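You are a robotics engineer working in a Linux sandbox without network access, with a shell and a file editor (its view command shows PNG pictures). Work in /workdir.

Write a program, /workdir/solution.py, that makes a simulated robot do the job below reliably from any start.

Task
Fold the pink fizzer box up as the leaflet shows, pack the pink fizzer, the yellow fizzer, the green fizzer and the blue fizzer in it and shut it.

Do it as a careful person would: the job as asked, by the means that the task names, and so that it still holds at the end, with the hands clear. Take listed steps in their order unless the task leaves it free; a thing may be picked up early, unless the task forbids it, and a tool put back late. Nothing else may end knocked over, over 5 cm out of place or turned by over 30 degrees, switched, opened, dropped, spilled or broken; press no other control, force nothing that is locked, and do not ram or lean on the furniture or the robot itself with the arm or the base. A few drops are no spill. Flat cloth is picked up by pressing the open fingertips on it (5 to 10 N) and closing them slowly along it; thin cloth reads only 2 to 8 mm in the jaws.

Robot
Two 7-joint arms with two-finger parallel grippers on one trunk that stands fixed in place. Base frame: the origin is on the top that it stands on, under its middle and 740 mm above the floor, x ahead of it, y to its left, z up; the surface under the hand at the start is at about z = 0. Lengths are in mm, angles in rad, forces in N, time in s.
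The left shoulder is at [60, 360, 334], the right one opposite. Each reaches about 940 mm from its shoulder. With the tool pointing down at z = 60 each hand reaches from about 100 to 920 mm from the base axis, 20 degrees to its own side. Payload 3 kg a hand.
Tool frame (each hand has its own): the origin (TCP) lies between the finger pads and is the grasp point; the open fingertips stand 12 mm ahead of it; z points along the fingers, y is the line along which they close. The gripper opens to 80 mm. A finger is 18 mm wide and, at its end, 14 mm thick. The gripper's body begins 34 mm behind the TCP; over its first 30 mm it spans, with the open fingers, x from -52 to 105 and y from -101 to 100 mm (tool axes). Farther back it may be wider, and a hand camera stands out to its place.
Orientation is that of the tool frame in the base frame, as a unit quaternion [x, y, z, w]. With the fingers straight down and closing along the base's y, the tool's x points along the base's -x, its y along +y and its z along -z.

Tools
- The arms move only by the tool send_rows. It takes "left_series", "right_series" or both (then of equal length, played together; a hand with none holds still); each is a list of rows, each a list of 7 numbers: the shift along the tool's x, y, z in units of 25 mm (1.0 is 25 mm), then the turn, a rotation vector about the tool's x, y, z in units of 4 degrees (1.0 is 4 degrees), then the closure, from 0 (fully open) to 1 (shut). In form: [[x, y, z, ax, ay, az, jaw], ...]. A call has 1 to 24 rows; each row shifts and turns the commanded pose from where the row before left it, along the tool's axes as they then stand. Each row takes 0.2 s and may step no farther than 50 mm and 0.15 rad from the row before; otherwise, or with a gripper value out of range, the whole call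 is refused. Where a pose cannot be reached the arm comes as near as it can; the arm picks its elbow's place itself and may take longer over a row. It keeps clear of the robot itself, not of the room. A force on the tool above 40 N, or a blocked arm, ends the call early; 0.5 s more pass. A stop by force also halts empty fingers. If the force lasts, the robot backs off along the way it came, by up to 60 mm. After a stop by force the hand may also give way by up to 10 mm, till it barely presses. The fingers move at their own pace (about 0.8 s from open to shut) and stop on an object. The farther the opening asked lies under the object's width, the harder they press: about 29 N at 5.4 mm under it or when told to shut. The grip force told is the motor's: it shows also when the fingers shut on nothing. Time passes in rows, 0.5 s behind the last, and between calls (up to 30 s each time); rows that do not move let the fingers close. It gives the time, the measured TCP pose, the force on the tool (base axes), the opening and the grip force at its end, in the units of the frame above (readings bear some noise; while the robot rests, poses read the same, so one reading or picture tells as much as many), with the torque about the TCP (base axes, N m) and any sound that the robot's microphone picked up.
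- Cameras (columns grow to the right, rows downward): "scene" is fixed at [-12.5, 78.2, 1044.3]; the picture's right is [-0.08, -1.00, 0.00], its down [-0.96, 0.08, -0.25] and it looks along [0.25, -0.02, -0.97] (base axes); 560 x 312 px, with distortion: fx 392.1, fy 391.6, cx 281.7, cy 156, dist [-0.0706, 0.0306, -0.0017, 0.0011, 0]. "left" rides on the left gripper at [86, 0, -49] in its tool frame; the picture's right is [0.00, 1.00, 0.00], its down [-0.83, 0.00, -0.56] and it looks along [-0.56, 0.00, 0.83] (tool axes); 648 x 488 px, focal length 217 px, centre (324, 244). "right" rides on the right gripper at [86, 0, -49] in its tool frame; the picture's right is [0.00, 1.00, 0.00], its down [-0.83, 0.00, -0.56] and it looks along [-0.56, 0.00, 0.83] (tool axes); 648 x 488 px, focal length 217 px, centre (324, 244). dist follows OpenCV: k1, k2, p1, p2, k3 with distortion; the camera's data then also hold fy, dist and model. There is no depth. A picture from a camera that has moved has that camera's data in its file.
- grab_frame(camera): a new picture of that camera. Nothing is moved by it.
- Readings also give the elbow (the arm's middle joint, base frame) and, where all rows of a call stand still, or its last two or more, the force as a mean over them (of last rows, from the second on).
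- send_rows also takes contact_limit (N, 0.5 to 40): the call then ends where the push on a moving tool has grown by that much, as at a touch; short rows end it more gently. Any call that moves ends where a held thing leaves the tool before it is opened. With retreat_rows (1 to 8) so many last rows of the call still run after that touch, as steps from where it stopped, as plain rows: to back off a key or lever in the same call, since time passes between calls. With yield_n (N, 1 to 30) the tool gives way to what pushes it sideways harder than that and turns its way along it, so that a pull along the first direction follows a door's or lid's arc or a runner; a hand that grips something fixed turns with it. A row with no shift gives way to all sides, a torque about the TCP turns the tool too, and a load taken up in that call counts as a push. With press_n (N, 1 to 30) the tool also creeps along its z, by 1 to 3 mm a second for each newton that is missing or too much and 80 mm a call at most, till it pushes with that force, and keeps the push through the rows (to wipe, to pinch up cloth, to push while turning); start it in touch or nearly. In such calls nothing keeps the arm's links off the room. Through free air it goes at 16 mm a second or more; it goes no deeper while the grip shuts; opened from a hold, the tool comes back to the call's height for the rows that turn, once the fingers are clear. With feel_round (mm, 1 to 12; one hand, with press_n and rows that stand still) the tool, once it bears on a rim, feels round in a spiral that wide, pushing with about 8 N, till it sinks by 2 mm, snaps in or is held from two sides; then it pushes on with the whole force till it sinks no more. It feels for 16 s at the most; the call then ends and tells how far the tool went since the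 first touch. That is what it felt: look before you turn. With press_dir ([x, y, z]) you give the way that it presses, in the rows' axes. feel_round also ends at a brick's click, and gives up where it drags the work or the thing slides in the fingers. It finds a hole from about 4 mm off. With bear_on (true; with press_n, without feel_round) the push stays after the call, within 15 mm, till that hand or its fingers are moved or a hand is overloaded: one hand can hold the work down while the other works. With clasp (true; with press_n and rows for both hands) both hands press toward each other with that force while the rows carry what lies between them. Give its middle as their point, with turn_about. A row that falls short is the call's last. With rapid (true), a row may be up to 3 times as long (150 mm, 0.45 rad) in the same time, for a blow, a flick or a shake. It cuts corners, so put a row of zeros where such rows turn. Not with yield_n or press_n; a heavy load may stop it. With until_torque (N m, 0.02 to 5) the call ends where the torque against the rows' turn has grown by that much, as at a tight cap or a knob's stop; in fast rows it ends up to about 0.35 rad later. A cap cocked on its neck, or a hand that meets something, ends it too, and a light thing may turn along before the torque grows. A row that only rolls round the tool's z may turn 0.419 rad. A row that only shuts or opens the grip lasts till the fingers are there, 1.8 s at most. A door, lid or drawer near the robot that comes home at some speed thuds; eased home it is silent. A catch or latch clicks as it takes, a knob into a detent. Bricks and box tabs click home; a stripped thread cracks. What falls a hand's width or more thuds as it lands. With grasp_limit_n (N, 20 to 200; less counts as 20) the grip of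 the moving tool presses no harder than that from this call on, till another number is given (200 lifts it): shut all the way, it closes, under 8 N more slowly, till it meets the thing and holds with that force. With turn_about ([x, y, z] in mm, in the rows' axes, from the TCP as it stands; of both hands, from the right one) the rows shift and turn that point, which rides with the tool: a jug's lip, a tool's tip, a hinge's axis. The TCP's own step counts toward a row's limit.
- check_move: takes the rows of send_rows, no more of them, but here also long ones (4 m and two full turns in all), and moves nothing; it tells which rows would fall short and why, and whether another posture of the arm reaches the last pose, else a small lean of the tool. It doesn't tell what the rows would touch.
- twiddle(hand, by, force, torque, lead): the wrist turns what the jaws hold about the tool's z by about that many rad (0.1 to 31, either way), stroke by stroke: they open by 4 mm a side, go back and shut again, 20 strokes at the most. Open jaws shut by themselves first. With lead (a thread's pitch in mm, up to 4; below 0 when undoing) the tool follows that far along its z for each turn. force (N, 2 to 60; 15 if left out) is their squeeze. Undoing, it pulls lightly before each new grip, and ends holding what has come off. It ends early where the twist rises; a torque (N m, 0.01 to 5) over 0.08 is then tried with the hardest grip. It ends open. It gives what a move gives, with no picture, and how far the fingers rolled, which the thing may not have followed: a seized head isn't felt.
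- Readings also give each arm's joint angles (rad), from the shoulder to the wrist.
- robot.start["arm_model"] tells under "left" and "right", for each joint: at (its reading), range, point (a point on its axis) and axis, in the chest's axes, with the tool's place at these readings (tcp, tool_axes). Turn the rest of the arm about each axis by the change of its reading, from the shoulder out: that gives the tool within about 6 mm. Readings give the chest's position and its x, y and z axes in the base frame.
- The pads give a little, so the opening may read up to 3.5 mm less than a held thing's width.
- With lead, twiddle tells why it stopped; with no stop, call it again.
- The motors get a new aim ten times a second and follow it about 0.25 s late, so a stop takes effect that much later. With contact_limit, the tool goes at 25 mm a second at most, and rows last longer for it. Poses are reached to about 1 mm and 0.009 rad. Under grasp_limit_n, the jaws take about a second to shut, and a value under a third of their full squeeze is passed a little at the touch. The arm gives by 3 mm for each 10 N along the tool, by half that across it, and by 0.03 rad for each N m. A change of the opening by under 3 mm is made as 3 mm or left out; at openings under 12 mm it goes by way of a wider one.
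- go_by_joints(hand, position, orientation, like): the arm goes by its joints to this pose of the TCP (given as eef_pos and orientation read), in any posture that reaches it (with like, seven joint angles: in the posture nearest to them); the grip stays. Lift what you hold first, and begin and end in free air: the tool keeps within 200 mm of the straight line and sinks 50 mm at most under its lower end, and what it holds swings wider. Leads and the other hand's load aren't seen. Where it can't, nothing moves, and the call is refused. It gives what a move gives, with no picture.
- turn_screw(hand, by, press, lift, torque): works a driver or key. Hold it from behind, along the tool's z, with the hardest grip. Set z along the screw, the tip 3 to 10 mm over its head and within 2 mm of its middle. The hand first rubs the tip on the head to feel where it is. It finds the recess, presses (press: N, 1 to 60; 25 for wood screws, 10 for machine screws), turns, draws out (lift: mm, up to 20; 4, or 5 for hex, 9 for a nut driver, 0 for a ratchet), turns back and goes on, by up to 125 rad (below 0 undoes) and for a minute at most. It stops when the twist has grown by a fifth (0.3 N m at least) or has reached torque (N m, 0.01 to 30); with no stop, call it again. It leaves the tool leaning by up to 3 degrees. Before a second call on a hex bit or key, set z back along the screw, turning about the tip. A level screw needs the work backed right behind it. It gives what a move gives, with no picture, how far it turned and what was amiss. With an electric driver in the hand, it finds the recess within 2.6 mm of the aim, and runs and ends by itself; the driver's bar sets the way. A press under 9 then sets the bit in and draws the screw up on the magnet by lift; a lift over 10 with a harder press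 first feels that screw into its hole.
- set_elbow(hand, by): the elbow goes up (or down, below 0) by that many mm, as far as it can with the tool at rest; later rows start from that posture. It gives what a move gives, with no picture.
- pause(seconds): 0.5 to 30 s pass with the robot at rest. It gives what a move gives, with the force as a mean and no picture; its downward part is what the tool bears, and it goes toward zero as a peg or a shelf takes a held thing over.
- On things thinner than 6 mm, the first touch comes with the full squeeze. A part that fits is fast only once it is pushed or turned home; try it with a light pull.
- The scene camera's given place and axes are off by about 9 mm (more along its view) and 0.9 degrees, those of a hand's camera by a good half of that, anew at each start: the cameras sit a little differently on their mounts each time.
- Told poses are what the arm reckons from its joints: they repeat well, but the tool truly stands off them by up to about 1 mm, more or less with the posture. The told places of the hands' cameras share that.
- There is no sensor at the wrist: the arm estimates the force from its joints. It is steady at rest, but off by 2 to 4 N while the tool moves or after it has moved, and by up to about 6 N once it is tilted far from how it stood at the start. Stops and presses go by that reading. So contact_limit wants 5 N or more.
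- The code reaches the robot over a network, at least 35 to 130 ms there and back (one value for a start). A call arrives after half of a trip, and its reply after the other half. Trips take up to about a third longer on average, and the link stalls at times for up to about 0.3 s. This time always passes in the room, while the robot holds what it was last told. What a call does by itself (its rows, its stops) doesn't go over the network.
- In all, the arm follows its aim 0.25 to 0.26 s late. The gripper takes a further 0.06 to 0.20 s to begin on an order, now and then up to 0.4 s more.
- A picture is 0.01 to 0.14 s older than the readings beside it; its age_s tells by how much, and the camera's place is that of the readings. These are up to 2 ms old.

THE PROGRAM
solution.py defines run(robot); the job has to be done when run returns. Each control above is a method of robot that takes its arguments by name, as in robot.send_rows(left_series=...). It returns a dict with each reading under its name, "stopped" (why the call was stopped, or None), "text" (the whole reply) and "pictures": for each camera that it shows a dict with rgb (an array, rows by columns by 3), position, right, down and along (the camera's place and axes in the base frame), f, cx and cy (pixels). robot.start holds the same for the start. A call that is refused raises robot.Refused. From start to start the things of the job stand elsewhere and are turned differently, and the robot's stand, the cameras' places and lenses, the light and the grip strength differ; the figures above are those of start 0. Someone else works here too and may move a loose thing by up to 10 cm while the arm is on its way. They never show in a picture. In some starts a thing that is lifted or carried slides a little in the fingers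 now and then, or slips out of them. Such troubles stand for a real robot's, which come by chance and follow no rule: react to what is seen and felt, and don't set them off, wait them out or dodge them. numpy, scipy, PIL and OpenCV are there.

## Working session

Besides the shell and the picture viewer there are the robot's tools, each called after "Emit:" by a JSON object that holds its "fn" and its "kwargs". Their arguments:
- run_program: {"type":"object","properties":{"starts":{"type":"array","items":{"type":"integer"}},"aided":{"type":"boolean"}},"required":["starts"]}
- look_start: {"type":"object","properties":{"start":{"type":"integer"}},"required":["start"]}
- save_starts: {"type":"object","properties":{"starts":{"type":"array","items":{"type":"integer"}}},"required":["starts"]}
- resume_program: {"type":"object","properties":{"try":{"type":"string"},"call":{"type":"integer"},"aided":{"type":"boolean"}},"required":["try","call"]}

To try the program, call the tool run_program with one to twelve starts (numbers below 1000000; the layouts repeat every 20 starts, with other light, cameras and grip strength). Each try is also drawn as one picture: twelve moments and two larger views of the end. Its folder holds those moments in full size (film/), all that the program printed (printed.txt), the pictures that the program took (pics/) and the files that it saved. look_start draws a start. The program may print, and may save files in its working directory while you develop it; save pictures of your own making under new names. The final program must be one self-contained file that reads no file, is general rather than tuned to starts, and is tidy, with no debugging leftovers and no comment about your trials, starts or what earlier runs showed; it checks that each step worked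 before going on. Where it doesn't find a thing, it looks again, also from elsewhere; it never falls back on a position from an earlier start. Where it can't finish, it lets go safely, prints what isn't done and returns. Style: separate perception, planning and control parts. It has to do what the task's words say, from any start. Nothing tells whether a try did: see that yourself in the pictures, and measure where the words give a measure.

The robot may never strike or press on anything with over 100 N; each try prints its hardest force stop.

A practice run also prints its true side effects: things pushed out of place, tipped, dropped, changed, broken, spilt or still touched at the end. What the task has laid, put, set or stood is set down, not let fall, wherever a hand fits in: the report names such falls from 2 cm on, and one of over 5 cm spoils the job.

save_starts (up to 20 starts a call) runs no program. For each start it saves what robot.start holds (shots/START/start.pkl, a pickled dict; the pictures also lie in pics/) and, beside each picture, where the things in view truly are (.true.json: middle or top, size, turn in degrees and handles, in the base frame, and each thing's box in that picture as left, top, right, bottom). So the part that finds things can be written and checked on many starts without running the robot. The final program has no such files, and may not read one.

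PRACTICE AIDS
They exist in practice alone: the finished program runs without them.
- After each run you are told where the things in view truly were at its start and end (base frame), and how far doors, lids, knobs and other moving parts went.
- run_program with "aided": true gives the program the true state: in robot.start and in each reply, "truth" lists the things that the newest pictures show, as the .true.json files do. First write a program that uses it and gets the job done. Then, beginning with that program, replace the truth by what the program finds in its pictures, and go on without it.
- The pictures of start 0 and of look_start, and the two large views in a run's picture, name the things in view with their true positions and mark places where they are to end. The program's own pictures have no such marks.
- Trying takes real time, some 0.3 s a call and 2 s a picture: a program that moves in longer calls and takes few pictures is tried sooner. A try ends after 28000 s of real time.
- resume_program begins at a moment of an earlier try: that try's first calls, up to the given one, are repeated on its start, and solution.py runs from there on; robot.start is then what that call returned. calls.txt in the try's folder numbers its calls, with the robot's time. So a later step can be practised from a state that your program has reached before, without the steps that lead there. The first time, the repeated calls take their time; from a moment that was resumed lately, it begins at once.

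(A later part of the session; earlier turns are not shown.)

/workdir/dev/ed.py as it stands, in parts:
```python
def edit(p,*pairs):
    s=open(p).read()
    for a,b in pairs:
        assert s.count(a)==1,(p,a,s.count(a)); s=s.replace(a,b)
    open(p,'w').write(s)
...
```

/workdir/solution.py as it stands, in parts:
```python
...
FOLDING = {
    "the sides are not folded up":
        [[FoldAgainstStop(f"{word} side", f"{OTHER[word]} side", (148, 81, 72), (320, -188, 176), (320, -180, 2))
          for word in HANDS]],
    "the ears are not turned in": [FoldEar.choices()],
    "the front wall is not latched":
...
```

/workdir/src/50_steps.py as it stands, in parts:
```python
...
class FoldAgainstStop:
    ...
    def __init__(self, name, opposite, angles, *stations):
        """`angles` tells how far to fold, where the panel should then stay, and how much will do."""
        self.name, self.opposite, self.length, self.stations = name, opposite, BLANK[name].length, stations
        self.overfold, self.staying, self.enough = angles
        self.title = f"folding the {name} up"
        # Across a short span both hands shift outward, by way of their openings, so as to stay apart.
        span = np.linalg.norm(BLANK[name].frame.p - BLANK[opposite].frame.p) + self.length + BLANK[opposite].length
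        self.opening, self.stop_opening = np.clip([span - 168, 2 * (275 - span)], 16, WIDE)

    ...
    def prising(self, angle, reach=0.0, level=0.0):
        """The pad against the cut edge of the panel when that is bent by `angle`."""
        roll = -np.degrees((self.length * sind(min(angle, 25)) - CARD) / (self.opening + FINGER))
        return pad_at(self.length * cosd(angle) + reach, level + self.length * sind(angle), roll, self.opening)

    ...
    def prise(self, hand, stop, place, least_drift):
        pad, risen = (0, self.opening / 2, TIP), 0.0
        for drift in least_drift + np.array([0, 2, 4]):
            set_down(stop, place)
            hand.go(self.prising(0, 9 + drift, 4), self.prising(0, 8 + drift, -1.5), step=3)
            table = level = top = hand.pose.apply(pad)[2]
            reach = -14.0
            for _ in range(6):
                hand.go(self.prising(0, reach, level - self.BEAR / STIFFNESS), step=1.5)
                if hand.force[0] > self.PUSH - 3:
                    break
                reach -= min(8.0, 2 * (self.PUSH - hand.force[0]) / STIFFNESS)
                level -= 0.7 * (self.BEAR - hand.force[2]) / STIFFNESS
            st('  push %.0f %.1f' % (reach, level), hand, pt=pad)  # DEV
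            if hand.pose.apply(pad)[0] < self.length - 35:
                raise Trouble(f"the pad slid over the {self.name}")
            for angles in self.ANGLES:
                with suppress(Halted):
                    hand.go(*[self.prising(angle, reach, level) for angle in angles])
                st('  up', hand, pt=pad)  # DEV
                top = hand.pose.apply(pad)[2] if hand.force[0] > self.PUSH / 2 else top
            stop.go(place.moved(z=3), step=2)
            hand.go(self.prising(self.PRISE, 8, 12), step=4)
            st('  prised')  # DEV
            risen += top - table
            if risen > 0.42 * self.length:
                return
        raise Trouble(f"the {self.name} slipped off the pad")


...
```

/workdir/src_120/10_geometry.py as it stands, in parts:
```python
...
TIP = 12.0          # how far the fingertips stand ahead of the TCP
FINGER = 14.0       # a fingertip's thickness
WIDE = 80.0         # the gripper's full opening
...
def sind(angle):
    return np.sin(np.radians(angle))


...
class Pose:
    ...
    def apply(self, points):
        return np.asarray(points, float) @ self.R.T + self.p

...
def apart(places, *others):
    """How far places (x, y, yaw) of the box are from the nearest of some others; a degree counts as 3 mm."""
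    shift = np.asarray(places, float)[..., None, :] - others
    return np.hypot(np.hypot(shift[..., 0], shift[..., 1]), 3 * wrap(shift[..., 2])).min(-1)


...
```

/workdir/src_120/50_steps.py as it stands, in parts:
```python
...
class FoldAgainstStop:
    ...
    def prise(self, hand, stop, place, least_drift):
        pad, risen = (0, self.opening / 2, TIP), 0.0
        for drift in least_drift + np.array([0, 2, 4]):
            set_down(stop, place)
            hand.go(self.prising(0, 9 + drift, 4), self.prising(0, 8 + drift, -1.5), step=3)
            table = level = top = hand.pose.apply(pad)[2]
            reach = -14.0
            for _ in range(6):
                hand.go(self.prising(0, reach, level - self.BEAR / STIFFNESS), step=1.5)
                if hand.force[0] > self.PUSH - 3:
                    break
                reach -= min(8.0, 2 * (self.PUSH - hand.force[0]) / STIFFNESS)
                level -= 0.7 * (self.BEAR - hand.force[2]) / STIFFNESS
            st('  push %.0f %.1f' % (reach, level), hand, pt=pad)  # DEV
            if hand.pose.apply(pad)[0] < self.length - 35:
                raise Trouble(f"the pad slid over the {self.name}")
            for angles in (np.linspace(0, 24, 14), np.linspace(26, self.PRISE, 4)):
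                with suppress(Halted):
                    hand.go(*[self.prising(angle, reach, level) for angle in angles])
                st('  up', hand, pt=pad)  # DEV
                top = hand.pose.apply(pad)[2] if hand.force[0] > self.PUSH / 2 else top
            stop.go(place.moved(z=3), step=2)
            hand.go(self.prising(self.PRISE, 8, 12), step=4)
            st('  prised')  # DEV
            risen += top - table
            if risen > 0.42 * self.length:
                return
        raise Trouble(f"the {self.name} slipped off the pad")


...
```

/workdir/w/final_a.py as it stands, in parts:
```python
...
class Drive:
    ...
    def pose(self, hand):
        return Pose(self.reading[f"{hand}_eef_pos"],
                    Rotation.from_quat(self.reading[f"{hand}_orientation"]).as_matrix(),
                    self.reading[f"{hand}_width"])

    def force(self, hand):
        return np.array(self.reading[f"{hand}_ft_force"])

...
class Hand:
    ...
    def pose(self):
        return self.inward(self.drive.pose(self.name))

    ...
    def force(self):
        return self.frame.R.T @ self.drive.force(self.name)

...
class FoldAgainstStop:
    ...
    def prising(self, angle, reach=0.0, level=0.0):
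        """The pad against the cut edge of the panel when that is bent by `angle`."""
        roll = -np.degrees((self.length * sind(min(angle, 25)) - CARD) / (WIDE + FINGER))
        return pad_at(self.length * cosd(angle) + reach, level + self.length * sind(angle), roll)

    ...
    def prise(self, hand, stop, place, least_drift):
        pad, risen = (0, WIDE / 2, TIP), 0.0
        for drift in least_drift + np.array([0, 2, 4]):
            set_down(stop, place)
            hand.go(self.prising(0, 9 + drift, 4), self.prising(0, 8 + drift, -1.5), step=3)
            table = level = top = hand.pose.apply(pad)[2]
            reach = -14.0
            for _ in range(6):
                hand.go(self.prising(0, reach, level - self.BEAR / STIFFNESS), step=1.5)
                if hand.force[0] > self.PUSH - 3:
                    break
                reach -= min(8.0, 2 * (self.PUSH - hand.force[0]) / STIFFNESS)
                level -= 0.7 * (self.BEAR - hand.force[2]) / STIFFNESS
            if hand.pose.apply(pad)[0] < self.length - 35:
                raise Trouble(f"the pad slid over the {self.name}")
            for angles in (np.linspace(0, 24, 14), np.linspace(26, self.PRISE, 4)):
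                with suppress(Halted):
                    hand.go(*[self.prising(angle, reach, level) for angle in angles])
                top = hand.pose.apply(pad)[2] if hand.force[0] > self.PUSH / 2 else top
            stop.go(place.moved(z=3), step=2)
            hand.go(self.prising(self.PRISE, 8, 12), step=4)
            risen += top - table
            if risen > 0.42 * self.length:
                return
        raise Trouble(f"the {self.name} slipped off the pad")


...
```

```bash
cd /workdir; sh dev/wl | head -60; cat dev/f3.py; grep -n "def pad_at" -A22 src/*.py | cut -c1-150; grep -n "def back_at" -A8 src/*.py | cut -c1-150; grep -n "wing" src/10_geometry.py; cat dev/rs dev/mk
```

```text
runs/123_start162
== folding the left lid wing up  rc lc
  push -25 0.7 r[20.4 -1.   1.6] w80 F[28 -2  5] fw=89 wt=86 iw=93 Rs=89 RFe=90 RBe=90 Ls=90 LFe=90 LBe=86 box
  up r[15.6 -1.2 17.4] w80 F[23 -1  4] Lw=28 box=345,-10,2/177/0
  up r[12.4 -0.6 22.7] w80 F[19 -2  4] Lw=38
  prised Lw=16 box=352,-6,2/180/0
  fold r[15.6 -0.8 20.1] w42 F[ 9 -3 -1] l[97.2  0.4  1. ] w77 F[11 -2  4] Lw=47 box=344,-6,2/179/0
== folding the right lid wing up  lc rc
  push -36 0.6 l[10.5  1.6  0.9] w80 F[26 -2  5] Lw=34 box=369,-6,2/-179/0
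   resync left [-12.8  -0.6  -3.5] [-20.9   0.1   0.1] 3.0
  up l[8.3 0.4 9.5] w80 F[21  0  0] Rw=15 Lw=36 box=371,-5,2/-180/0
   resync left [-15.1  -0.5  -7.5] [-20.8   0.1   0.1] 3.3
   HALT n=390 left hand: row 1 (row 1: the arm would meet the other arm; short by 8.0 mm and 0.052 rad)
  up l[8.3 0.4 9.6] w80 F[21  0  0]
   resync left [3.7 0.5 1.7] [-0.8  1.3  0.3] 0.7
  prised Rw=4 Lw=21 box=354,-4,2/179/0
  push -37 0.2 l[10.7  1.7  0.6] w80 F[25 -2  7] Lw=33 box=372,-5,2/179/0
  up l[ 8.4  0.9 10. ] w80 F[24  0  2] Rw=20 Lw=35 box=374,-4,2/179/0
   resync left [-16.2  -1.   -6.8] [-23.4   0.2   2.4] 3.0
  up l[ 8.4  0.9 10.1] w80 F[23  0  2]
   resync left [3.3 0.6 2.3] [-1.1  1.   1.1] 1.0
  prised Rw=8 Lw=21 box=356,-3,2/179/0
  fold l[-23.2   0.7  13.2] w40 F[3 0 6] r[96.3  0.1  3.6] w79 F[ 8 -3  1] Rw=142 Lw=24 box=361,-2,2/179/0
GIVE UP practice ends
WINGS=FOLDING["the lid's wings and flap are not folded"][0][:2]
FA=FoldAgainstStop
for w in WINGS: w.opening=WIDE
_att=Job.attempt; CNT=[0]
def attempt(j,s):
    CNT[0]+=s in WINGS
    if min(j.eyes.box.folds[w.name] for w in WINGS)>12 or CNT[0]>3: raise Trouble("practice ends")
    _att(j,s)
Job.attempt=attempt
src/50_steps.py:10:def pad_at(x, z, roll=3.0, width=WIDE):
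src/50_steps.py-11-    """The outer finger's pad at a point, facing the crease."""
src/50_steps.py-12-    return tool_at((x, 0, z), 90, 0, roll, width, (0, width / 2, TIP))
src/50_steps.py-13-
src/50_steps.py-14-
src/50_steps.py-15-def back_at(x, z, roll=0.0, width=WIDE):
src/50_steps.py-16-    """The inner finger's back at a point, facing the crease."""
src/50_steps.py-17-    return tool_at((x, 0, z), 90, 0, roll, width, (0, -width / 2 - FINGER, TIP))
src/50_steps.py-18-
src/50_steps.py-19-
src/50_steps.py-20-def flanks_at(x, z, lean=14.0, width=60.0):
src/50_steps.py-21-    """The flanks of both fingertips at a point, facing the crease."""
src/50_steps.py-22-    return tool_at((x, 0, z), 0, lean, 0, width, (-9, 0, TIP - 2.5))
src/50_steps.py-23-
src/50_steps.py-24-
src/50_steps.py-25-def finger_at(x, y, z, lean):
src/50_steps.py-26-    """The flank of one fingertip at a point, facing the crease; the hand is off to that side."""
src/50_steps.py-27-    return tool_at((x, y, z), 0, lean, 0, WIDE, (-9, np.sign(y) * (WIDE + FINGER) / 2, TIP - 2.5))
src/50_steps.py-28-
src/50_steps.py-29-
src/50_steps.py-30-def set_down(hand, pose):
src/50_steps.py-31-    """Comes to a pose at the table from outside the blank, without scraping."""
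src/50_steps.py-32-    over = pose.moved(z=3)
src/50_steps.py:15:def back_at(x, z, roll=0.0, width=WIDE):
src/50_steps.py-16-    """The inner finger's back at a point, facing the crease."""
src/50_steps.py-17-    return tool_at((x, 0, z), 90, 0, roll, width, (0, -width / 2 - FINGER, TIP))
src/50_steps.py-18-
src/50_steps.py-19-
src/50_steps.py-20-def flanks_at(x, z, lean=14.0, width=60.0):
src/50_steps.py-21-    """The flanks of both fingertips at a point, facing the crease."""
src/50_steps.py-22-    return tool_at((x, 0, z), 0, lean, 0, width, (-9, 0, TIP - 2.5))
src/50_steps.py-23-
152:        """How much further the elbow may bend before the robot swings it round."""
293:            ("lid wing", "lid", (77, 198), outward,
# usage: sh dev/rs <file> <try> <call>: builds solution.py with the job's state at that look
sh dev/mk $1; python3 - $2 $3 >> solution.py <<'P'
import pickle,sys,zlib,base64
S=pickle.load(open('runs/%s/states.pkl'%sys.argv[1],'rb'))[int(sys.argv[2])]
print('import zlib,base64\nSTATE=pickle.loads(zlib.decompress(base64.b64decode(%r)))'%base64.b64encode(zlib.compress(pickle.dumps(S))))
P
cat src/[1-6]*.py dev/shim.py dev/f0.py dev/$1.py dev/tail.py > solution.py; python3 -m py_compile solution.py
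```

```bash
cd /workdir; ls dev; grep -n "def st" -A28 dev/*.py | cut -c1-200 | head -60; sed -n 1,175p src/40_control.py
```

```text
at.py
base0.py
base1.py
best.py
coll.py
dry.py
e1.py
e2.py
e3.py
e4.py
e5.py
e6.py
e7.py
e8.py
e9.py
ed.py
env.py
f0.py
f1.py
f2.py
f3.py
fail.py
fin
fz.py
gaps.py
hf.py
hv.py
kin.py
kin0.py
lay.py
lg
lgs
maps.py
mk
mont.py
ops1.py
ops2.py
pr.py
pre.py
pt.py
refusals.py
rs
sh.py
shim.py
shut2.py
sidemap.py
t.py
t2.py
tail.py
tr
viz.py
wl
wx
dev/base1.py:68:    def st(s,tag,h=None,pt=(0,0,12),both=False):
dev/base1.py-69-        o=[]
dev/base1.py-70-        for t in s.truth:
dev/base1.py-71-            if t['name']=='pink fizzer box': o.append('box%s/%g/%g'%(t['centre'],t['yaw'],t['tilt']))
dev/base1.py-72-            elif 'now' in t and abs(t['now'])>0.5: o.append('%s=%g'%(SH[t['name'][16:]],t['now']))
dev/base1.py-73-        hs=''.join(' %s%s F%s'%(k[0],s.local(k,pt if k==h or h is None else (0,0,12)),s.B.T@s.last[k+'_ft_force']) for k in([h] if h and not both else s.jaw))
dev/base1.py-74-        log(tag,hs,*sorted(o))
--
dev/env.py:6:def start(s): return pickle.load(open(f'shots/{s}/start.pkl','rb'))
dev/env.py-7-def world(s):
dev/env.py-8-    T=layout(s); P=Planner(start(s)); P.set_obstacles(true_obstacles(T)); t=T['pink fizzer box']
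dev/env.py-9-    return P,Box(*t['centre'][:2],t['yaw'])
dev/env.py-10-class W:
dev/env.py-11-    def __init__(s,st,f={}): s.st,s.f=st if isinstance(st,list) else [st],f
dev/env.py-12-    def ok(s,P,b):
dev/env.py-13-        b=b.folded(s.f); return any(P.cast(b.frame,t.roles(b),SP[0]) for t in s.st)
dev/env.py-14-def fmap(P,b,steps,fds,xs=range(480,239,-30),ys=range(90,-241,-30)):
dev/env.py-15-    from multiprocessing import Pool
dev/env.py-16-    global _cell
dev/env.py-17-    FL=Floor(P.obstacles.data,b)
dev/env.py-18-    def _cell(a):
dev/env.py-19-        c=replace(b,x=a[0],y=a[2],yaw=a[1]+90)
dev/env.py-20-        return '.' if FL.room[FL.cells(c.place)]<15 else '%x'%sum(2**i for i,s in enumerate(steps) if s.ok(P,c))
dev/env.py-21-    with Pool(2) as p:
dev/env.py-22-        for x in xs: print(x,*[''.join(p.map(_cell,[(x,fd,y) for y in ys])) for fd in fds])
dev/env.py-23-def desc(c):
dev/env.py-24-    return '--' if not c else '%s%s,%s/%d'%(c[0].hand[0],mn(c[0].manner),mn(c[1].manner),arm_gaps(c[0].spheres[2:],c[1].spheres[2:]).min())
dev/env.py-25-def explain(P,b,roles): return [[len(P.courses(h,[b.frame@r.frame@k for k in r.keys],r.manners)) for h in HANDS] for r in roles]
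dev/env.py-26-SP=[2]
dev/env.py-27-def why(P,hand,keys,manner):
dev/env.py-28-    arm=P.arms[hand]; out=[]
dev/env.py-29-    for k in [entry_over(hand,keys[0])]+keys:
dev/env.py-30-        q=arm.postures(held(k,manner),90); n0=len(q)
dev/env.py-31-        q=q[(abs(q[:,0]-.8)<1.7)&(abs(q[:,2])<1.3)&(abs(q[:,4])<1.75)]
dev/env.py-32-        if not len(q): out.append('%d/0'%n0); continue
dev/env.py-33-        m=arm.margin(q); r=P.clearance(arm.spheres(q)); i=np.argmax(np.minimum(m*100,r)); 
dev/env.py-34-        j=np.argmin(np.minimum(q[i]-arm.limits[:,0],arm.limits[:,1]-q[i]))
--
dev/env.py:81:def states(run): return pickle.load(open(f'runs/{run}/states.pkl','rb'))
dev/env.py-82-def eyes_at(run,n):
dev/env.py-83-    S=states(run)[n]; e=Eyes(); e.mounts={h:Pose(*m) for h,m in S['mounts'].items()}; e.box=Box(*S['box']); e.tray_rim,e.fixed,e.fizzers=S['tray_rim'],S['fixed'],dict(S['fizzers'])
dev/env.py-84-    e.unsure=set(); P=Planner(start(int(run.split('start')[1])%20)); P.set_obstacles(e.obstacles); return e,P
dev/env.py-85-def plan(obst,boxes,extra=(),k=.4):
dev/env.py-86-    im=np.full((int(900*k),int(1500*k),3),255,np.uint8); px=lambda p:(int((800-p[1])*k),int((800-p[0])*k))
dev/env.py-87-    for p in obst: cv2.circle(im,px(p),1,(0,0,0) if p[2]<70 else (170,170,170),-1)
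dev/env.py-88-    for p in extra: cv2.circle(im,px(p),1,(255,0,0),-1)
dev/env.py-89-    for i,b in enumerate(boxes):
dev/env.py-90-        c=[(220,0,0),(0,160,0),(0,0,255),(200,150,0),(200,0,200),(0,180,180)][i%6]
dev/env.py-91-        for p in b.edge_points(4): im[min(px(p)[1],len(im)-1),px(p)[0]]=c
dev/env.py-92-    return im
dev/env.py-93-def drift(run):
dev/env.py-94-    "aim minus measured after each call, with the call's number"
dev/env.py-95-    C=calls(run); L=[int(l.split()[0]) for l in open(f'runs/{run}/calls.txt') if l.split()[0].isdigit() and 'grab' not in l and int(l.split()[0])>0]
dev/env.py-96-    halts={int(x) for x in re.findall(r'HALT n=(\d+)',open(f'runs/{run}/log.txt').read())}; aim=None; out=[]
dev/env.py-97-    for n,(k,kw,q,p,*_) in zip(L,C):
dev/env.py-98-        if aim is None or n in halts: aim={h:Pose(*p[h]) for h in HANDS}
dev/env.py-99-        elif 'position' in kw: aim[kw['hand']]=Pose(kw['position'],Rotation.from_quat(kw['orientation']).as_matrix())
dev/env.py-100-        else:
dev/env.py-101-            for h in HANDS:
dev/env.py-102-                for r in kw.get(h+'_series',[]): aim[h]=aim[h]@Pose(np.array(r[:3])*25,turn(np.array(r[3:6]),4))
# ======================================================================================
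# Control: the two hands, driven by poses
# ======================================================================================

STIFFNESS = 2.6     # N for each mm by which a hand is aimed into what it touches


class Halted(Trouble):
    """A move ended early."""


def row_between(start, goal):
    """The row that takes a hand from one aim to the next."""
    return np.r_[(goal.p - start.p) @ start.R / 25, np.degrees(spin_between(start, goal)) @ start.R / 4,
                 np.clip(1 - goal.width / WIDE, 0, 1)].tolist()


class Drive:
    """Turns poses in the base frame into the robot's calls and keeps its readings."""

    def __init__(self, robot):
        self.robot, self.reading, self.heard = robot, robot.start, ""
        self.aims = {hand: self.pose(hand) for hand in HANDS}

    def pose(self, hand):
        return Pose(self.reading[f"{hand}_eef_pos"],
                    Rotation.from_quat(self.reading[f"{hand}_orientation"]).as_matrix(),
                    self.reading[f"{hand}_width"])

    def force(self, hand):
        return np.array(self.reading[f"{hand}_ft_force"])

    def postures(self):
        return {hand: np.array(self.reading[f"{hand}_joint angles"]) for hand in HANDS}

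    def picture(self, camera):
        return self.robot.grab_frame(camera=camera)["pictures"][camera]

    def move(self, paths, step=40.0, despite=("blocked",), **options):
        """Takes each hand through its poses, `step` mm a row, and goes on `despite` some stops."""
        aims, restarts = self._subdivide(paths, step), 0
        while aims:
            batch, done = [dict(self.aims)] + aims[:24], 24
            self.aims.update(batch[-1])
            try:
                self._call(self.robot.send_rows, **options,
                           **{f"{hand}_series": [row_between(a[hand], b[hand]) for a, b in zip(batch, batch[1:])]
                              for hand in paths})
            except Halted as halt:
                row, restarts = re.match(r"stopped in row (\d+)", str(halt)), restarts + 1
                if not row or restarts > 5 or not any(words in str(halt) for words in despite):
                    raise
                done = int(row[1]) - 1
            aims = self._subdivide({hand: [aim[hand] for aim in aims[done:]] for hand in paths}, step)

    def _subdivide(self, paths, step):
        """The hands' aims row by row; they keep in step with each other."""
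        aims = [self.aims]
        for goals in zip(*paths.values()):
            legs = [(hand, aims[-1][hand], goal) for hand, goal in zip(paths, goals)]
            count = int(np.ceil(max(max(np.linalg.norm(goal.p - start.p) / step,
                                        np.linalg.norm(spin_between(start, goal)) / 0.13, 1)
                                    for _, start, goal in legs) - 1e-6))
            for part in np.arange(1, count + 1) / count:
                aims.append({hand: start.toward(goal, part) for hand, start, goal in legs})
        return aims[1:]

    def by_joints(self, hand, pose, posture):
        if abs(self.postures()[hand] - posture).max() > 0.02:
            self.aims[hand] = pose.opened(self.aims[hand].width)
            self._call(self.robot.go_by_joints, hand=hand, position=pose.p.tolist(),
                       orientation=Rotation.from_matrix(pose.R).as_quat().tolist(),
                       like=posture.tolist())

    def wait(self, seconds):
        self._call(self.robot.pause, seconds=seconds)

    def _call(self, control, **arguments):
        try:
            self.reading = control(**arguments)
            self.heard += self.reading["text"]
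            stop = self.reading["stopped"]
            shortfall = next((line for line in self.reading["text"].splitlines() if "out of reach" in line), "")
        except self.robot.Refused as refusal:
            stop, shortfall = f"refused: {refusal}", ""
        for hand in HANDS:
            if stop and "out of reach" not in stop:
                aim = self.pose(hand)
            else:
                aim = self._true_aim(hand, f"{hand} hand" in shortfall)
            self.aims[hand] = aim.opened(self.aims[hand].width)
        if shortfall or stop:
            raise Halted(shortfall or stop)

    def _true_aim(self, hand, fell_short):
        """The robot may cut rows short without a word. That shows as a lag that no force explains."""
        aim, pose, force = self.aims[hand], self.pose(hand), self.force(hand)
        load = np.linalg.norm(force)
        if (not fell_short and np.linalg.norm(pose.p - aim.p) < 2.5 + load / 2
                and np.degrees(np.linalg.norm(spin_between(pose, aim))) < 2 + load / 5):
            return aim
        log('   resync', hand, pose.p - aim.p, force, '%.1f' % np.degrees(np.linalg.norm(spin_between(pose, aim))))  # DEV
        return pose.moved(*-force * (1 - 3 / max(load, 3)) / STIFFNESS)


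@dataclass(eq=False)
class Hand:
    """A hand as a step sees it: in the frame of its role, whatever the manner in which it is held."""

    drive: Drive
    name: str
    frame: Pose
    manner: Pose

    def outward(self, pose):
        return held(self.frame @ pose, self.manner)

    def inward(self, pose):
        return held(self.frame.inverse() @ pose, self.manner.inverse())

    @property
    def aim(self):
        return self.inward(self.drive.aims[self.name])

    @property
    def pose(self):
        return self.inward(self.drive.pose(self.name))

    @property
    def force(self):
        return self.frame.R.T @ self.drive.force(self.name)

    def picture(self):
        return self.drive.picture(self.name)

    def go(self, *poses, **options):
        together({self: poses}, **options)

    def grip(self, width):
        self.go(self.aim.opened(width))

    def skim(self, poses, **options):
        """Goes through poses just above the table, and a little higher if a finger catches on it."""
        try:
            self.go(*poses, **options)
        except Halted as halt:
            if "force" not in str(halt):
                raise
            reached = np.argmin([np.linalg.norm(pose.p - self.pose.p) for pose in poses])
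            self.go(self.aim.moved(z=2), *[pose.moved(z=1) for pose in poses[reached:]], **options)

    def touch(self, pose, force=6):
        """Goes down toward a pose until something bears the hand. Returns the height that is left."""
        try:
            self.go(pose, step=2, contact_limit=force)
        except Halted as halt:
            if "left the tool" in str(halt):
                raise
        return self.pose.p[2] - pose.p[2]

    def press(self, pose, force):
        """Comes down to a pose in touch and bears on it."""
        self.go(pose.moved(z=14), step=25)
        idle = self.force[2]
        self.go(pose.moved(z=-0.6 * force / STIFFNESS), step=3)
        missing = force - (self.force[2] - idle)
        if missing > 0.85 * force:
            raise Trouble("the hand found nothing to bear on")
        self.go(self.aim.moved(z=-missing / STIFFNESS), step=2)


def together(paths, **options):
    drive = next(iter(paths)).drive
    drive.move({hand.name: [hand.outward(pose) for pose in poses]
                for hand, poses in paths.items()}, **options)
```

```bash
cd /workdir; ls -d runs/121*; for r in 121_start162 121_start161; do echo $r; awk '/== folding the (left|right) lid wing/{p=1} /== folding the lid flap|== raising/{p=0} p' runs/$r/log.txt | grep -v "stayed\|slide\|gap\|head pan" | cut -c1-100 | head -50; done
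```

```text
runs/121_start145
runs/121_start161
runs/121_start162
121_start162
== folding the left lid wing up  rc lc
  push -27 -1.2 r[18.9  0.6  1.9] w62 F[26 -3  1] box=346,-9,2/177/0
   HALT n=360 stopped in row 11 (right hand): the force on the tool passed its limit at 40 N (the re
  up r[8.8 0.9 9.2] w57 F[ 2 -4  2] box=352,-6,2/179/0
   HALT n=361 stopped in row 2 (left hand): the arm was blocked (hand on something outside); the com
  up r[ 3.9  0.2 17.7] w57 F[ 1 -1  0] box=350,-7,2/179/0
  prised box=351,-6,2/179/0
  push -28 -0.3 r[18.2  0.7  2.1] w62 F[26 -3  2] Lw=2 box=338,-6,2/179/0
   HALT n=370 stopped in row 13 (left hand): the arm was blocked (hand on something outside); the co
  up r[ 4.8  0.3 14.6] w57 F[ 4 -3  0] Lw=6 box=338,-5,2/-180/0
   HALT n=372 stopped in row 4 (left hand): the arm was blocked (hand on something outside); the com
   HALT n=373 stopped in row 1 (left hand): the arm was blocked (hand on something outside); the com
   HALT n=374 stopped in row 1 (left hand): the arm was blocked (hand on something outside); the com
   HALT n=375 stopped in row 1 (left hand): the arm was blocked (hand on something outside); the com
   HALT n=376 stopped in row 1 (left hand): the arm was blocked (hand on something outside); the com
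   HALT n=377 stopped in row 1 (left hand): the arm was blocked (hand on something outside); the com
  up r[ 3.6  0.4 16.9] w57 F[ 3 -1  0]
   resync left [-11.2  -0.3  -1.6] [0.  0.4 2.8] 0.1
  prised
  push -26 -0.8 r[20.6 -0.2  1.9] w63 F[27 -3  2] box=329,-2,2/-177/0
   HALT n=385 stopped in row 14 (left hand): the arm was blocked (hand on something outside); the co
  up r[10.7 -0.  17.7] w62 F[20 -4  6] Lw=35 box=323,-1,2/-177/0
   HALT n=387 stopped in row 3 (left hand): the arm was blocked (hand on something outside); the com
  up r[ 6.6  0.1 19.8] w60 F[15 -1  2] Lw=39 box=319,-1,2/-177/0
   resync left [-18.7   0.8  -1. ] [-9.5  2.   2.4] 0.6
  prised Lw=19 box=327,-1,2/-177/0
  fold r[13.1  0.6 20.5] w42 F[10 -1 -1] l[91.3  0.5  3.2] w78 F[7 1 8] Rw=2 Lw=39 box=319,2,5/-175/
seen n=401 0.99 (322,1,184) fw=87 wt=95 Lw=18 | err [ 0.7 -0.9  0.4]
== folding the right lid wing up  la rc
  push -40 1.2 l[8.6 1.3 0.8] w62 F[26 -2  6] Rw=0 Lw=32 box=344,3,2/-175/0
   resync left [-4.9 -1.4 -1. ] [-9.  -0.5  0.5] 4.0
  up l[-2.9  1.  12.6] w58 F[9 0 0] Lw=19 box=335,8,2/-178/0
   resync left [-7.3 -1.6 -5.1] [-9.  -0.6  0.7] 4.5
   HALT n=416 left hand: row 1 (row 1: the arm would meet the other arm; short by 4.0 mm and 0.087 r
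  up l[-2.9  1.  12.6] w58 F[9 0 1]
  prised
  push -62 1.8 l[-13.2  -0.2   2.8] w59 F[13 -3  7] box=337,6,2/-177/0
   TROUBLE the pad slid over the right lid wing
   resync left [5.8 1.5 1.6] [-0.4  0.6 -0.2] 1.6
seen n=433 0.99 (336,5,182) | err [ 0.4 -0.6  0.2]
== folding the right lid wing up  lc rc
  push -38 0.9 l[10.3  1.1  0.8] w62 F[27 -2  3] Lw=29 box=356,7,2/-177/0
  up l[-5.2  0.3 13.4] w57 F[ 0  0 -1] Lw=19 box=346,12,2/178/0
   resync left [-3.7 -0.7 -4.1] [ 0.2  0.5 -1.3] 2.4
  up l[-4.9  0.6 14.3] w57 F[ 0  0 -1]
  prised
  push -39 1.4 l[9.5 2.5 0.8] w62 F[26  4  6] Lw=28 box=366,14,2/-180/0
   HALT n=458 stopped in row 10 (right hand): the force on the tool passed its limit at 40 N (the re
  up l[-3.5  0.6  9. ] w57 F[ 1  1 -1] Lw=19 box=356,20,2/175/0
  up l[-7.  -0.5 17.7] w57 F[1 2 0]
121_start161
== folding the left lid wing up  ra lc
  push -26 0.6 r[19.7 -1.   1.4] w60 F[26  0  3] box=318,-6,2/169/0
  up r[ 6.9 -0.2 15.3] w57 F[-1  0  0] box=324,-3,2/171/0
  up r[ 3.5 -0.4 19.5] w57 F[ 0  0 -1]
  prised
  push -26 0.1 r[19.9 -1.   1.5] w60 F[27  0  3] box=313,-2,2/171/0
  up r[15.3 -1.6 16.6] w60 F[23 -2  6] Lw=28
   resync left [-5.2  0.5  2.1] [-1.6  0.3  0.6] 0.2
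  up r[ 6.  -0.9 22. ] w57 F[-4  0  0] Lw=14 box=316,0,2/172/0
   resync left [ 5.6 -0.2 -1.4] [-0.4  1.2  0.7] 0.3
  prised box=320,1,2/174/0
  fold r[15.3 -0.3 21.6] w41 F[8 0 3] l[96.8  0.4  1.2] w78 F[12 -3  8] Lw=48 box=312,4,2/173/0
seen n=395 0.99 (315,3,172) Lw=21 | err [-0.4 -0.1 -0.4]
== folding the right lid wing up  lc rc
  push -35 2.9 l[13.5  0.9  1.4] w60 F[26 -1  7] Lw=27 box=333,1,2/173/0
  up l[-2.   0.3 16.8] w57 F[0 1 1] Lw=21 box=329,7,2/169/0
  up l[-3.4 -0.1 22. ] w57 F[ 2  2 -1]
  prised
  push -36 1.9 l[13.   2.4  1.5] w60 F[25  3  5] Lw=30 box=344,5,2/170/0
  up l[-2.3 -0.2 17.4] w57 F[0 2 0] Lw=21 box=337,9,2/168/0
  up l[-3.7  0.  20.8] w57 F[ 2  2 -2]
  prised
  push -35 1.5 l[14.7  2.1  1.4] w60 F[25  1  6] Lw=28 box=350,6,2/168/0
  up l[-1.1  0.5 17.3] w57 F[0 1 3] Lw=21 box=332,5,2/169/0
  up l[-2.8 -0.2 21.3] w57 F[1 1 1]
  prised
   TROUBLE the right lid wing slipped off the pad
   resync left [-2.7  0.9  1.6] [-0.5  0.7  0. ] 0.2
seen n=438 0.99 (332,5,169) | err [0.1 0.1 0. ]
== folding the right lid wing up  lc rc
  push -34 2.5 l[12.9  1.1  1.1] w60 F[27 -2  7] Lw=27 box=351,1,2/169/0
  up l[-1.1  0.3 17.3] w57 F[0 0 0] Lw=21 box=346,5,2/166/0
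  up l[-3.3  0.4 22. ] w57 F[ 0  0 -1]
  prised
  push -34 2.4 l[13.6  2.3  1.6] w60 F[26  1  5] Lw=28 box=359,2,2/167/0
  up l[ 8.8  1.4 16.9] w60 F[21  2  4] Rw=28 Lw=30 box=361,2,2/167/0
  up l[-3.2 -0.6 21.8] w57 F[ 2  0 -1] Rw=8 Lw=21 box=355,7,2/163/0
  prised
  fold l[-23.6   1.3  13.3] w40 F[2 1 5] r[95.2 -0.3  3.3] w79 F[2 1 0] Rw=150 box=359,7,2/164/0
seen n=477 0.99 (355,7,163) Rw=91 | err [ 0.6 -0.2 -0. ]
== folding the left lid wing up  rc+ la
  fold r[-23.3   0.4  13.3] w40 F[0 2 3] l[13.6  0.8  6.1] w60 F[3 0 1] Rw=111 Lw=151 box=350,10,2/1
seen n=496 0.98 (352,8,164) Lw=88 | err [-0.2 -0.4  0.5]
== dragging the box to where the arms have room [-36.  72.  24.] lc ra
  dragged l[-53.3 128.1  15.6] w3 F[2 0 1] Rw=89 Lw=90 box=368,-70,2/-171/0
seen n=513 0.99 (368,-69,188) | err [ 0.1 -0.7  0.5]
== dragging the box to where the arms have room [  0.  -32.2   5.4] lc ra
  dragged l[-2.7 -0.4 16.2] w3 F[0 1 0] box=363,-37,2/-166/0
seen n=530 0.98 (363,-37,193) | err [-0.2  0.4 -0.2]
```

```bash
cd /workdir; cp src_120/50_steps.py src/50_steps.py; python3 - <<'P'
exec(open('dev/ed.py').read())
edit(S,
("""        # Across a short span both hands shift outward, by way of their openings, so as to stay apart.
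""","""        # Across a short span the stop shifts outward, by way of its opening, so that the hands stay apart.
"""),
("self.opening, self.stop_opening = np.clip([span - 168, 2 * (275 - span)], 16, WIDE)","self.stop_opening = np.clip(2 * (275 - span), 16, WIDE)"),
("/ (self.opening + FINGER))","/ (WIDE + FINGER))"),
("level + self.length * sind(angle), roll, self.opening)","level + self.length * sind(angle), roll)"),
("pad, risen = (0, self.opening / 2, TIP), 0.0","pad, risen = (0, WIDE / 2, TIP), 0.0"),
("""                top = hand.pose.apply(pad)[2] if hand.force[0] > self.PUSH / 2 else top
""","""                if hand.force[0] < self.PUSH / 2:
                    break
                top = hand.pose.apply(pad)[2]
                if top - table > 0.45 * self.length:
                    break
"""))
P
diff src/50_steps.py src_120/50_steps.py; grep -n "opening" w/final_a.py | head; cat dev/f2.py; grep -n "def st" -A22 dev/f0.py | cut -c1-220; sed -n 283,300p src/10_geometry.py; grep -h "  up " runs/121_start145/log.txt | cut -c1-70
```

```text
213c213
<         # Across a short span the stop shifts outward, by way of its opening, so that the hands stay apart.
---
>         # Across a short span both hands shift outward, by way of their openings, so as to stay apart.
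215c215
<         self.stop_opening = np.clip(2 * (275 - span), 16, WIDE)
---
>         self.opening, self.stop_opening = np.clip([span - 168, 2 * (275 - span)], 16, WIDE)
230,231c230,231
<         roll = -np.degrees((self.length * sind(min(angle, 25)) - CARD) / (WIDE + FINGER))
<         return pad_at(self.length * cosd(angle) + reach, level + self.length * sind(angle), roll)
---
>         roll = -np.degrees((self.length * sind(min(angle, 25)) - CARD) / (self.opening + FINGER))
>         return pad_at(self.length * cosd(angle) + reach, level + self.length * sind(angle), roll, self.opening)
290c290
<         pad, risen = (0, WIDE / 2, TIP), 0.0
---
>         pad, risen = (0, self.opening / 2, TIP), 0.0
309,313c309
<                 if hand.force[0] < self.PUSH / 2:
<                     break
<                 top = hand.pose.apply(pad)[2]
<                 if top - table > 0.45 * self.length:
<                     break
---
>                 top = hand.pose.apply(pad)[2] if hand.force[0] > self.PUSH / 2 else top
30:WIDE = 80.0         # the gripper's full opening
54:    """A frame. As an aim for a hand it may also name the gripper's opening."""
_resume=resume
def resume(j,stages):
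    _resume(j,stages)
    def stop(): raise Trouble("practice ends here")
    stages["the fizzers are not all packed"]=stop
    }
    for word, sign in (("right", 1), ("left", -1)):
        side, outward = f"{word} side", 90 - 90 * sign
        for name, parent, crease, azimuth, outline in (
            ("side", "base", (81.5, 0), outward,
             [(81.5, -71), (125, -71), (125, 71), (81.5, 71)]),
            ("front ear", side, (103, -70.7), -90,
             [(84, -128), (114, -128), (123, -109), (123, -70.7), (84, -70.7)]),
            ("back ear", side, (103, 70.7), 90,
             [(84, 70.7), (123, 70.7), (123, 102), (114, 121), (84, 121)]),
            ("lid wing", "lid", (77, 198), outward,
             [(77, 120), (96, 133), (112.5, 160), (112.5, 237), (77, 250)]),
        ):
            panels[f"{word} {name}"] = Panel(parent, (sign * crease[0], crease[1]), azimuth,
                                             (np.array(outline, float) * (sign, 1))[::sign])
    return panels


  up r[22.5 -1.3 21.4] w80 F[23 -1  5] Ls=28
  up r[19.  -1.4 27.4] w80 F[20 -2  8] Ls=38
  up l[14.5  0.3 18.6] w80 F[21  1  3] Rs=25 Ls=32 box=344,-175,2/176/
  up l[14.2  0.6 18.9] w80 F[22  0  4]
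  up l[16.3  0.4 16.2] w60 F[24 -1  4] Rw=27 box=287,-19,2/175/0
  up l[ 0.7 -0.4 20.9] w57 F[-2  0  0] Rw=15 box=283,-17,2/174/0
  up r[ 6.9 -1.6 16.7] w59 F[20 -3  4] Rw=29 Lw=27 box=296,-4,2/178/0
  up r[-1.6 -0.6 19.7] w57 F[ 7  0 -2] Rw=20 Lw=12 box=304,0,2/-179/0
  up r[18.2 -0.8 18.2] w80 F[24  1  8] fl=30 box=363,-15,2/-170/0
  up r[14.8 -0.6 23.6] w80 F[20  0 10] fl=41
```

```bash
cd /workdir; python3 - <<'P'
exec(open('dev/ed.py').read())
edit(S,
("""        # Across a short span the stop shifts outward, by way of its opening, so that the hands stay apart.
""","""        # Across a short span the hands come close: the stop opens to shift outward, and the pad rises less.
"""),
("""        self.stop_opening = np.clip(2 * (275 - span), 16, WIDE)
""","""        self.stop_opening = np.clip(2 * (275 - span), 16, WIDE)
        self.rises = [np.linspace(0, 24, 14)] + ([np.linspace(26, self.PRISE, 4)] if span > 240 else [])
"""),
("for angles in (np.linspace(0, 24, 14), np.linspace(26, self.PRISE, 4)):","for angles in self.rises:"),
("""                if hand.force[0] < self.PUSH / 2:
                    break
                top = hand.pose.apply(pad)[2]
                if top - table > 0.45 * self.length:
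                    break
""","""                top = hand.pose.apply(pad)[2] if hand.force[0] > self.PUSH / 2 else top
"""))
P
diff src/50_steps.py src_120/50_steps.py; sh dev/mk f2; python3 -c "
import solution as s
for g in s.FOLDING.values():
    for x in g[0]:
        if hasattr(x,'rises'): print(x.name,len(x.rises),x.stop_opening)
"; grep -n "gap" dev/f0.py dev/shim.py dev/tail.py | cut -c1-200
```

```text
213c213
<         # Across a short span the hands come close: the stop opens to shift outward, and the pad rises less.
---
>         # Across a short span both hands shift outward, by way of their openings, so as to stay apart.
215,216c215
<         self.stop_opening = np.clip(2 * (275 - span), 16, WIDE)
<         self.rises = [np.linspace(0, 24, 14)] + ([np.linspace(26, self.PRISE, 4)] if span > 240 else [])
---
>         self.opening, self.stop_opening = np.clip([span - 168, 2 * (275 - span)], 16, WIDE)
231,232c230,231
<         roll = -np.degrees((self.length * sind(min(angle, 25)) - CARD) / (WIDE + FINGER))
<         return pad_at(self.length * cosd(angle) + reach, level + self.length * sind(angle), roll)
---
>         roll = -np.degrees((self.length * sind(min(angle, 25)) - CARD) / (self.opening + FINGER))
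>         return pad_at(self.length * cosd(angle) + reach, level + self.length * sind(angle), roll, self.opening)
291c290
<         pad, risen = (0, WIDE / 2, TIP), 0.0
---
>         pad, risen = (0, self.opening / 2, TIP), 0.0
306c305
<             for angles in self.rises:
---
>             for angles in (np.linspace(0, 24, 14), np.linspace(26, self.PRISE, 4)):
left side 2 50.0
right side 2 50.0
left lid wing 1 80.0
right lid wing 1 80.0
lid flap 2 16.0
dev/shim.py:61:    log('   gap %.0f'%arm_gaps(*S.values()),*['%s m%.2f room %.0f'%(h[0],A[h].margin(q[h]),job.planner.clearance(S[h])) for h in HANDS])
```

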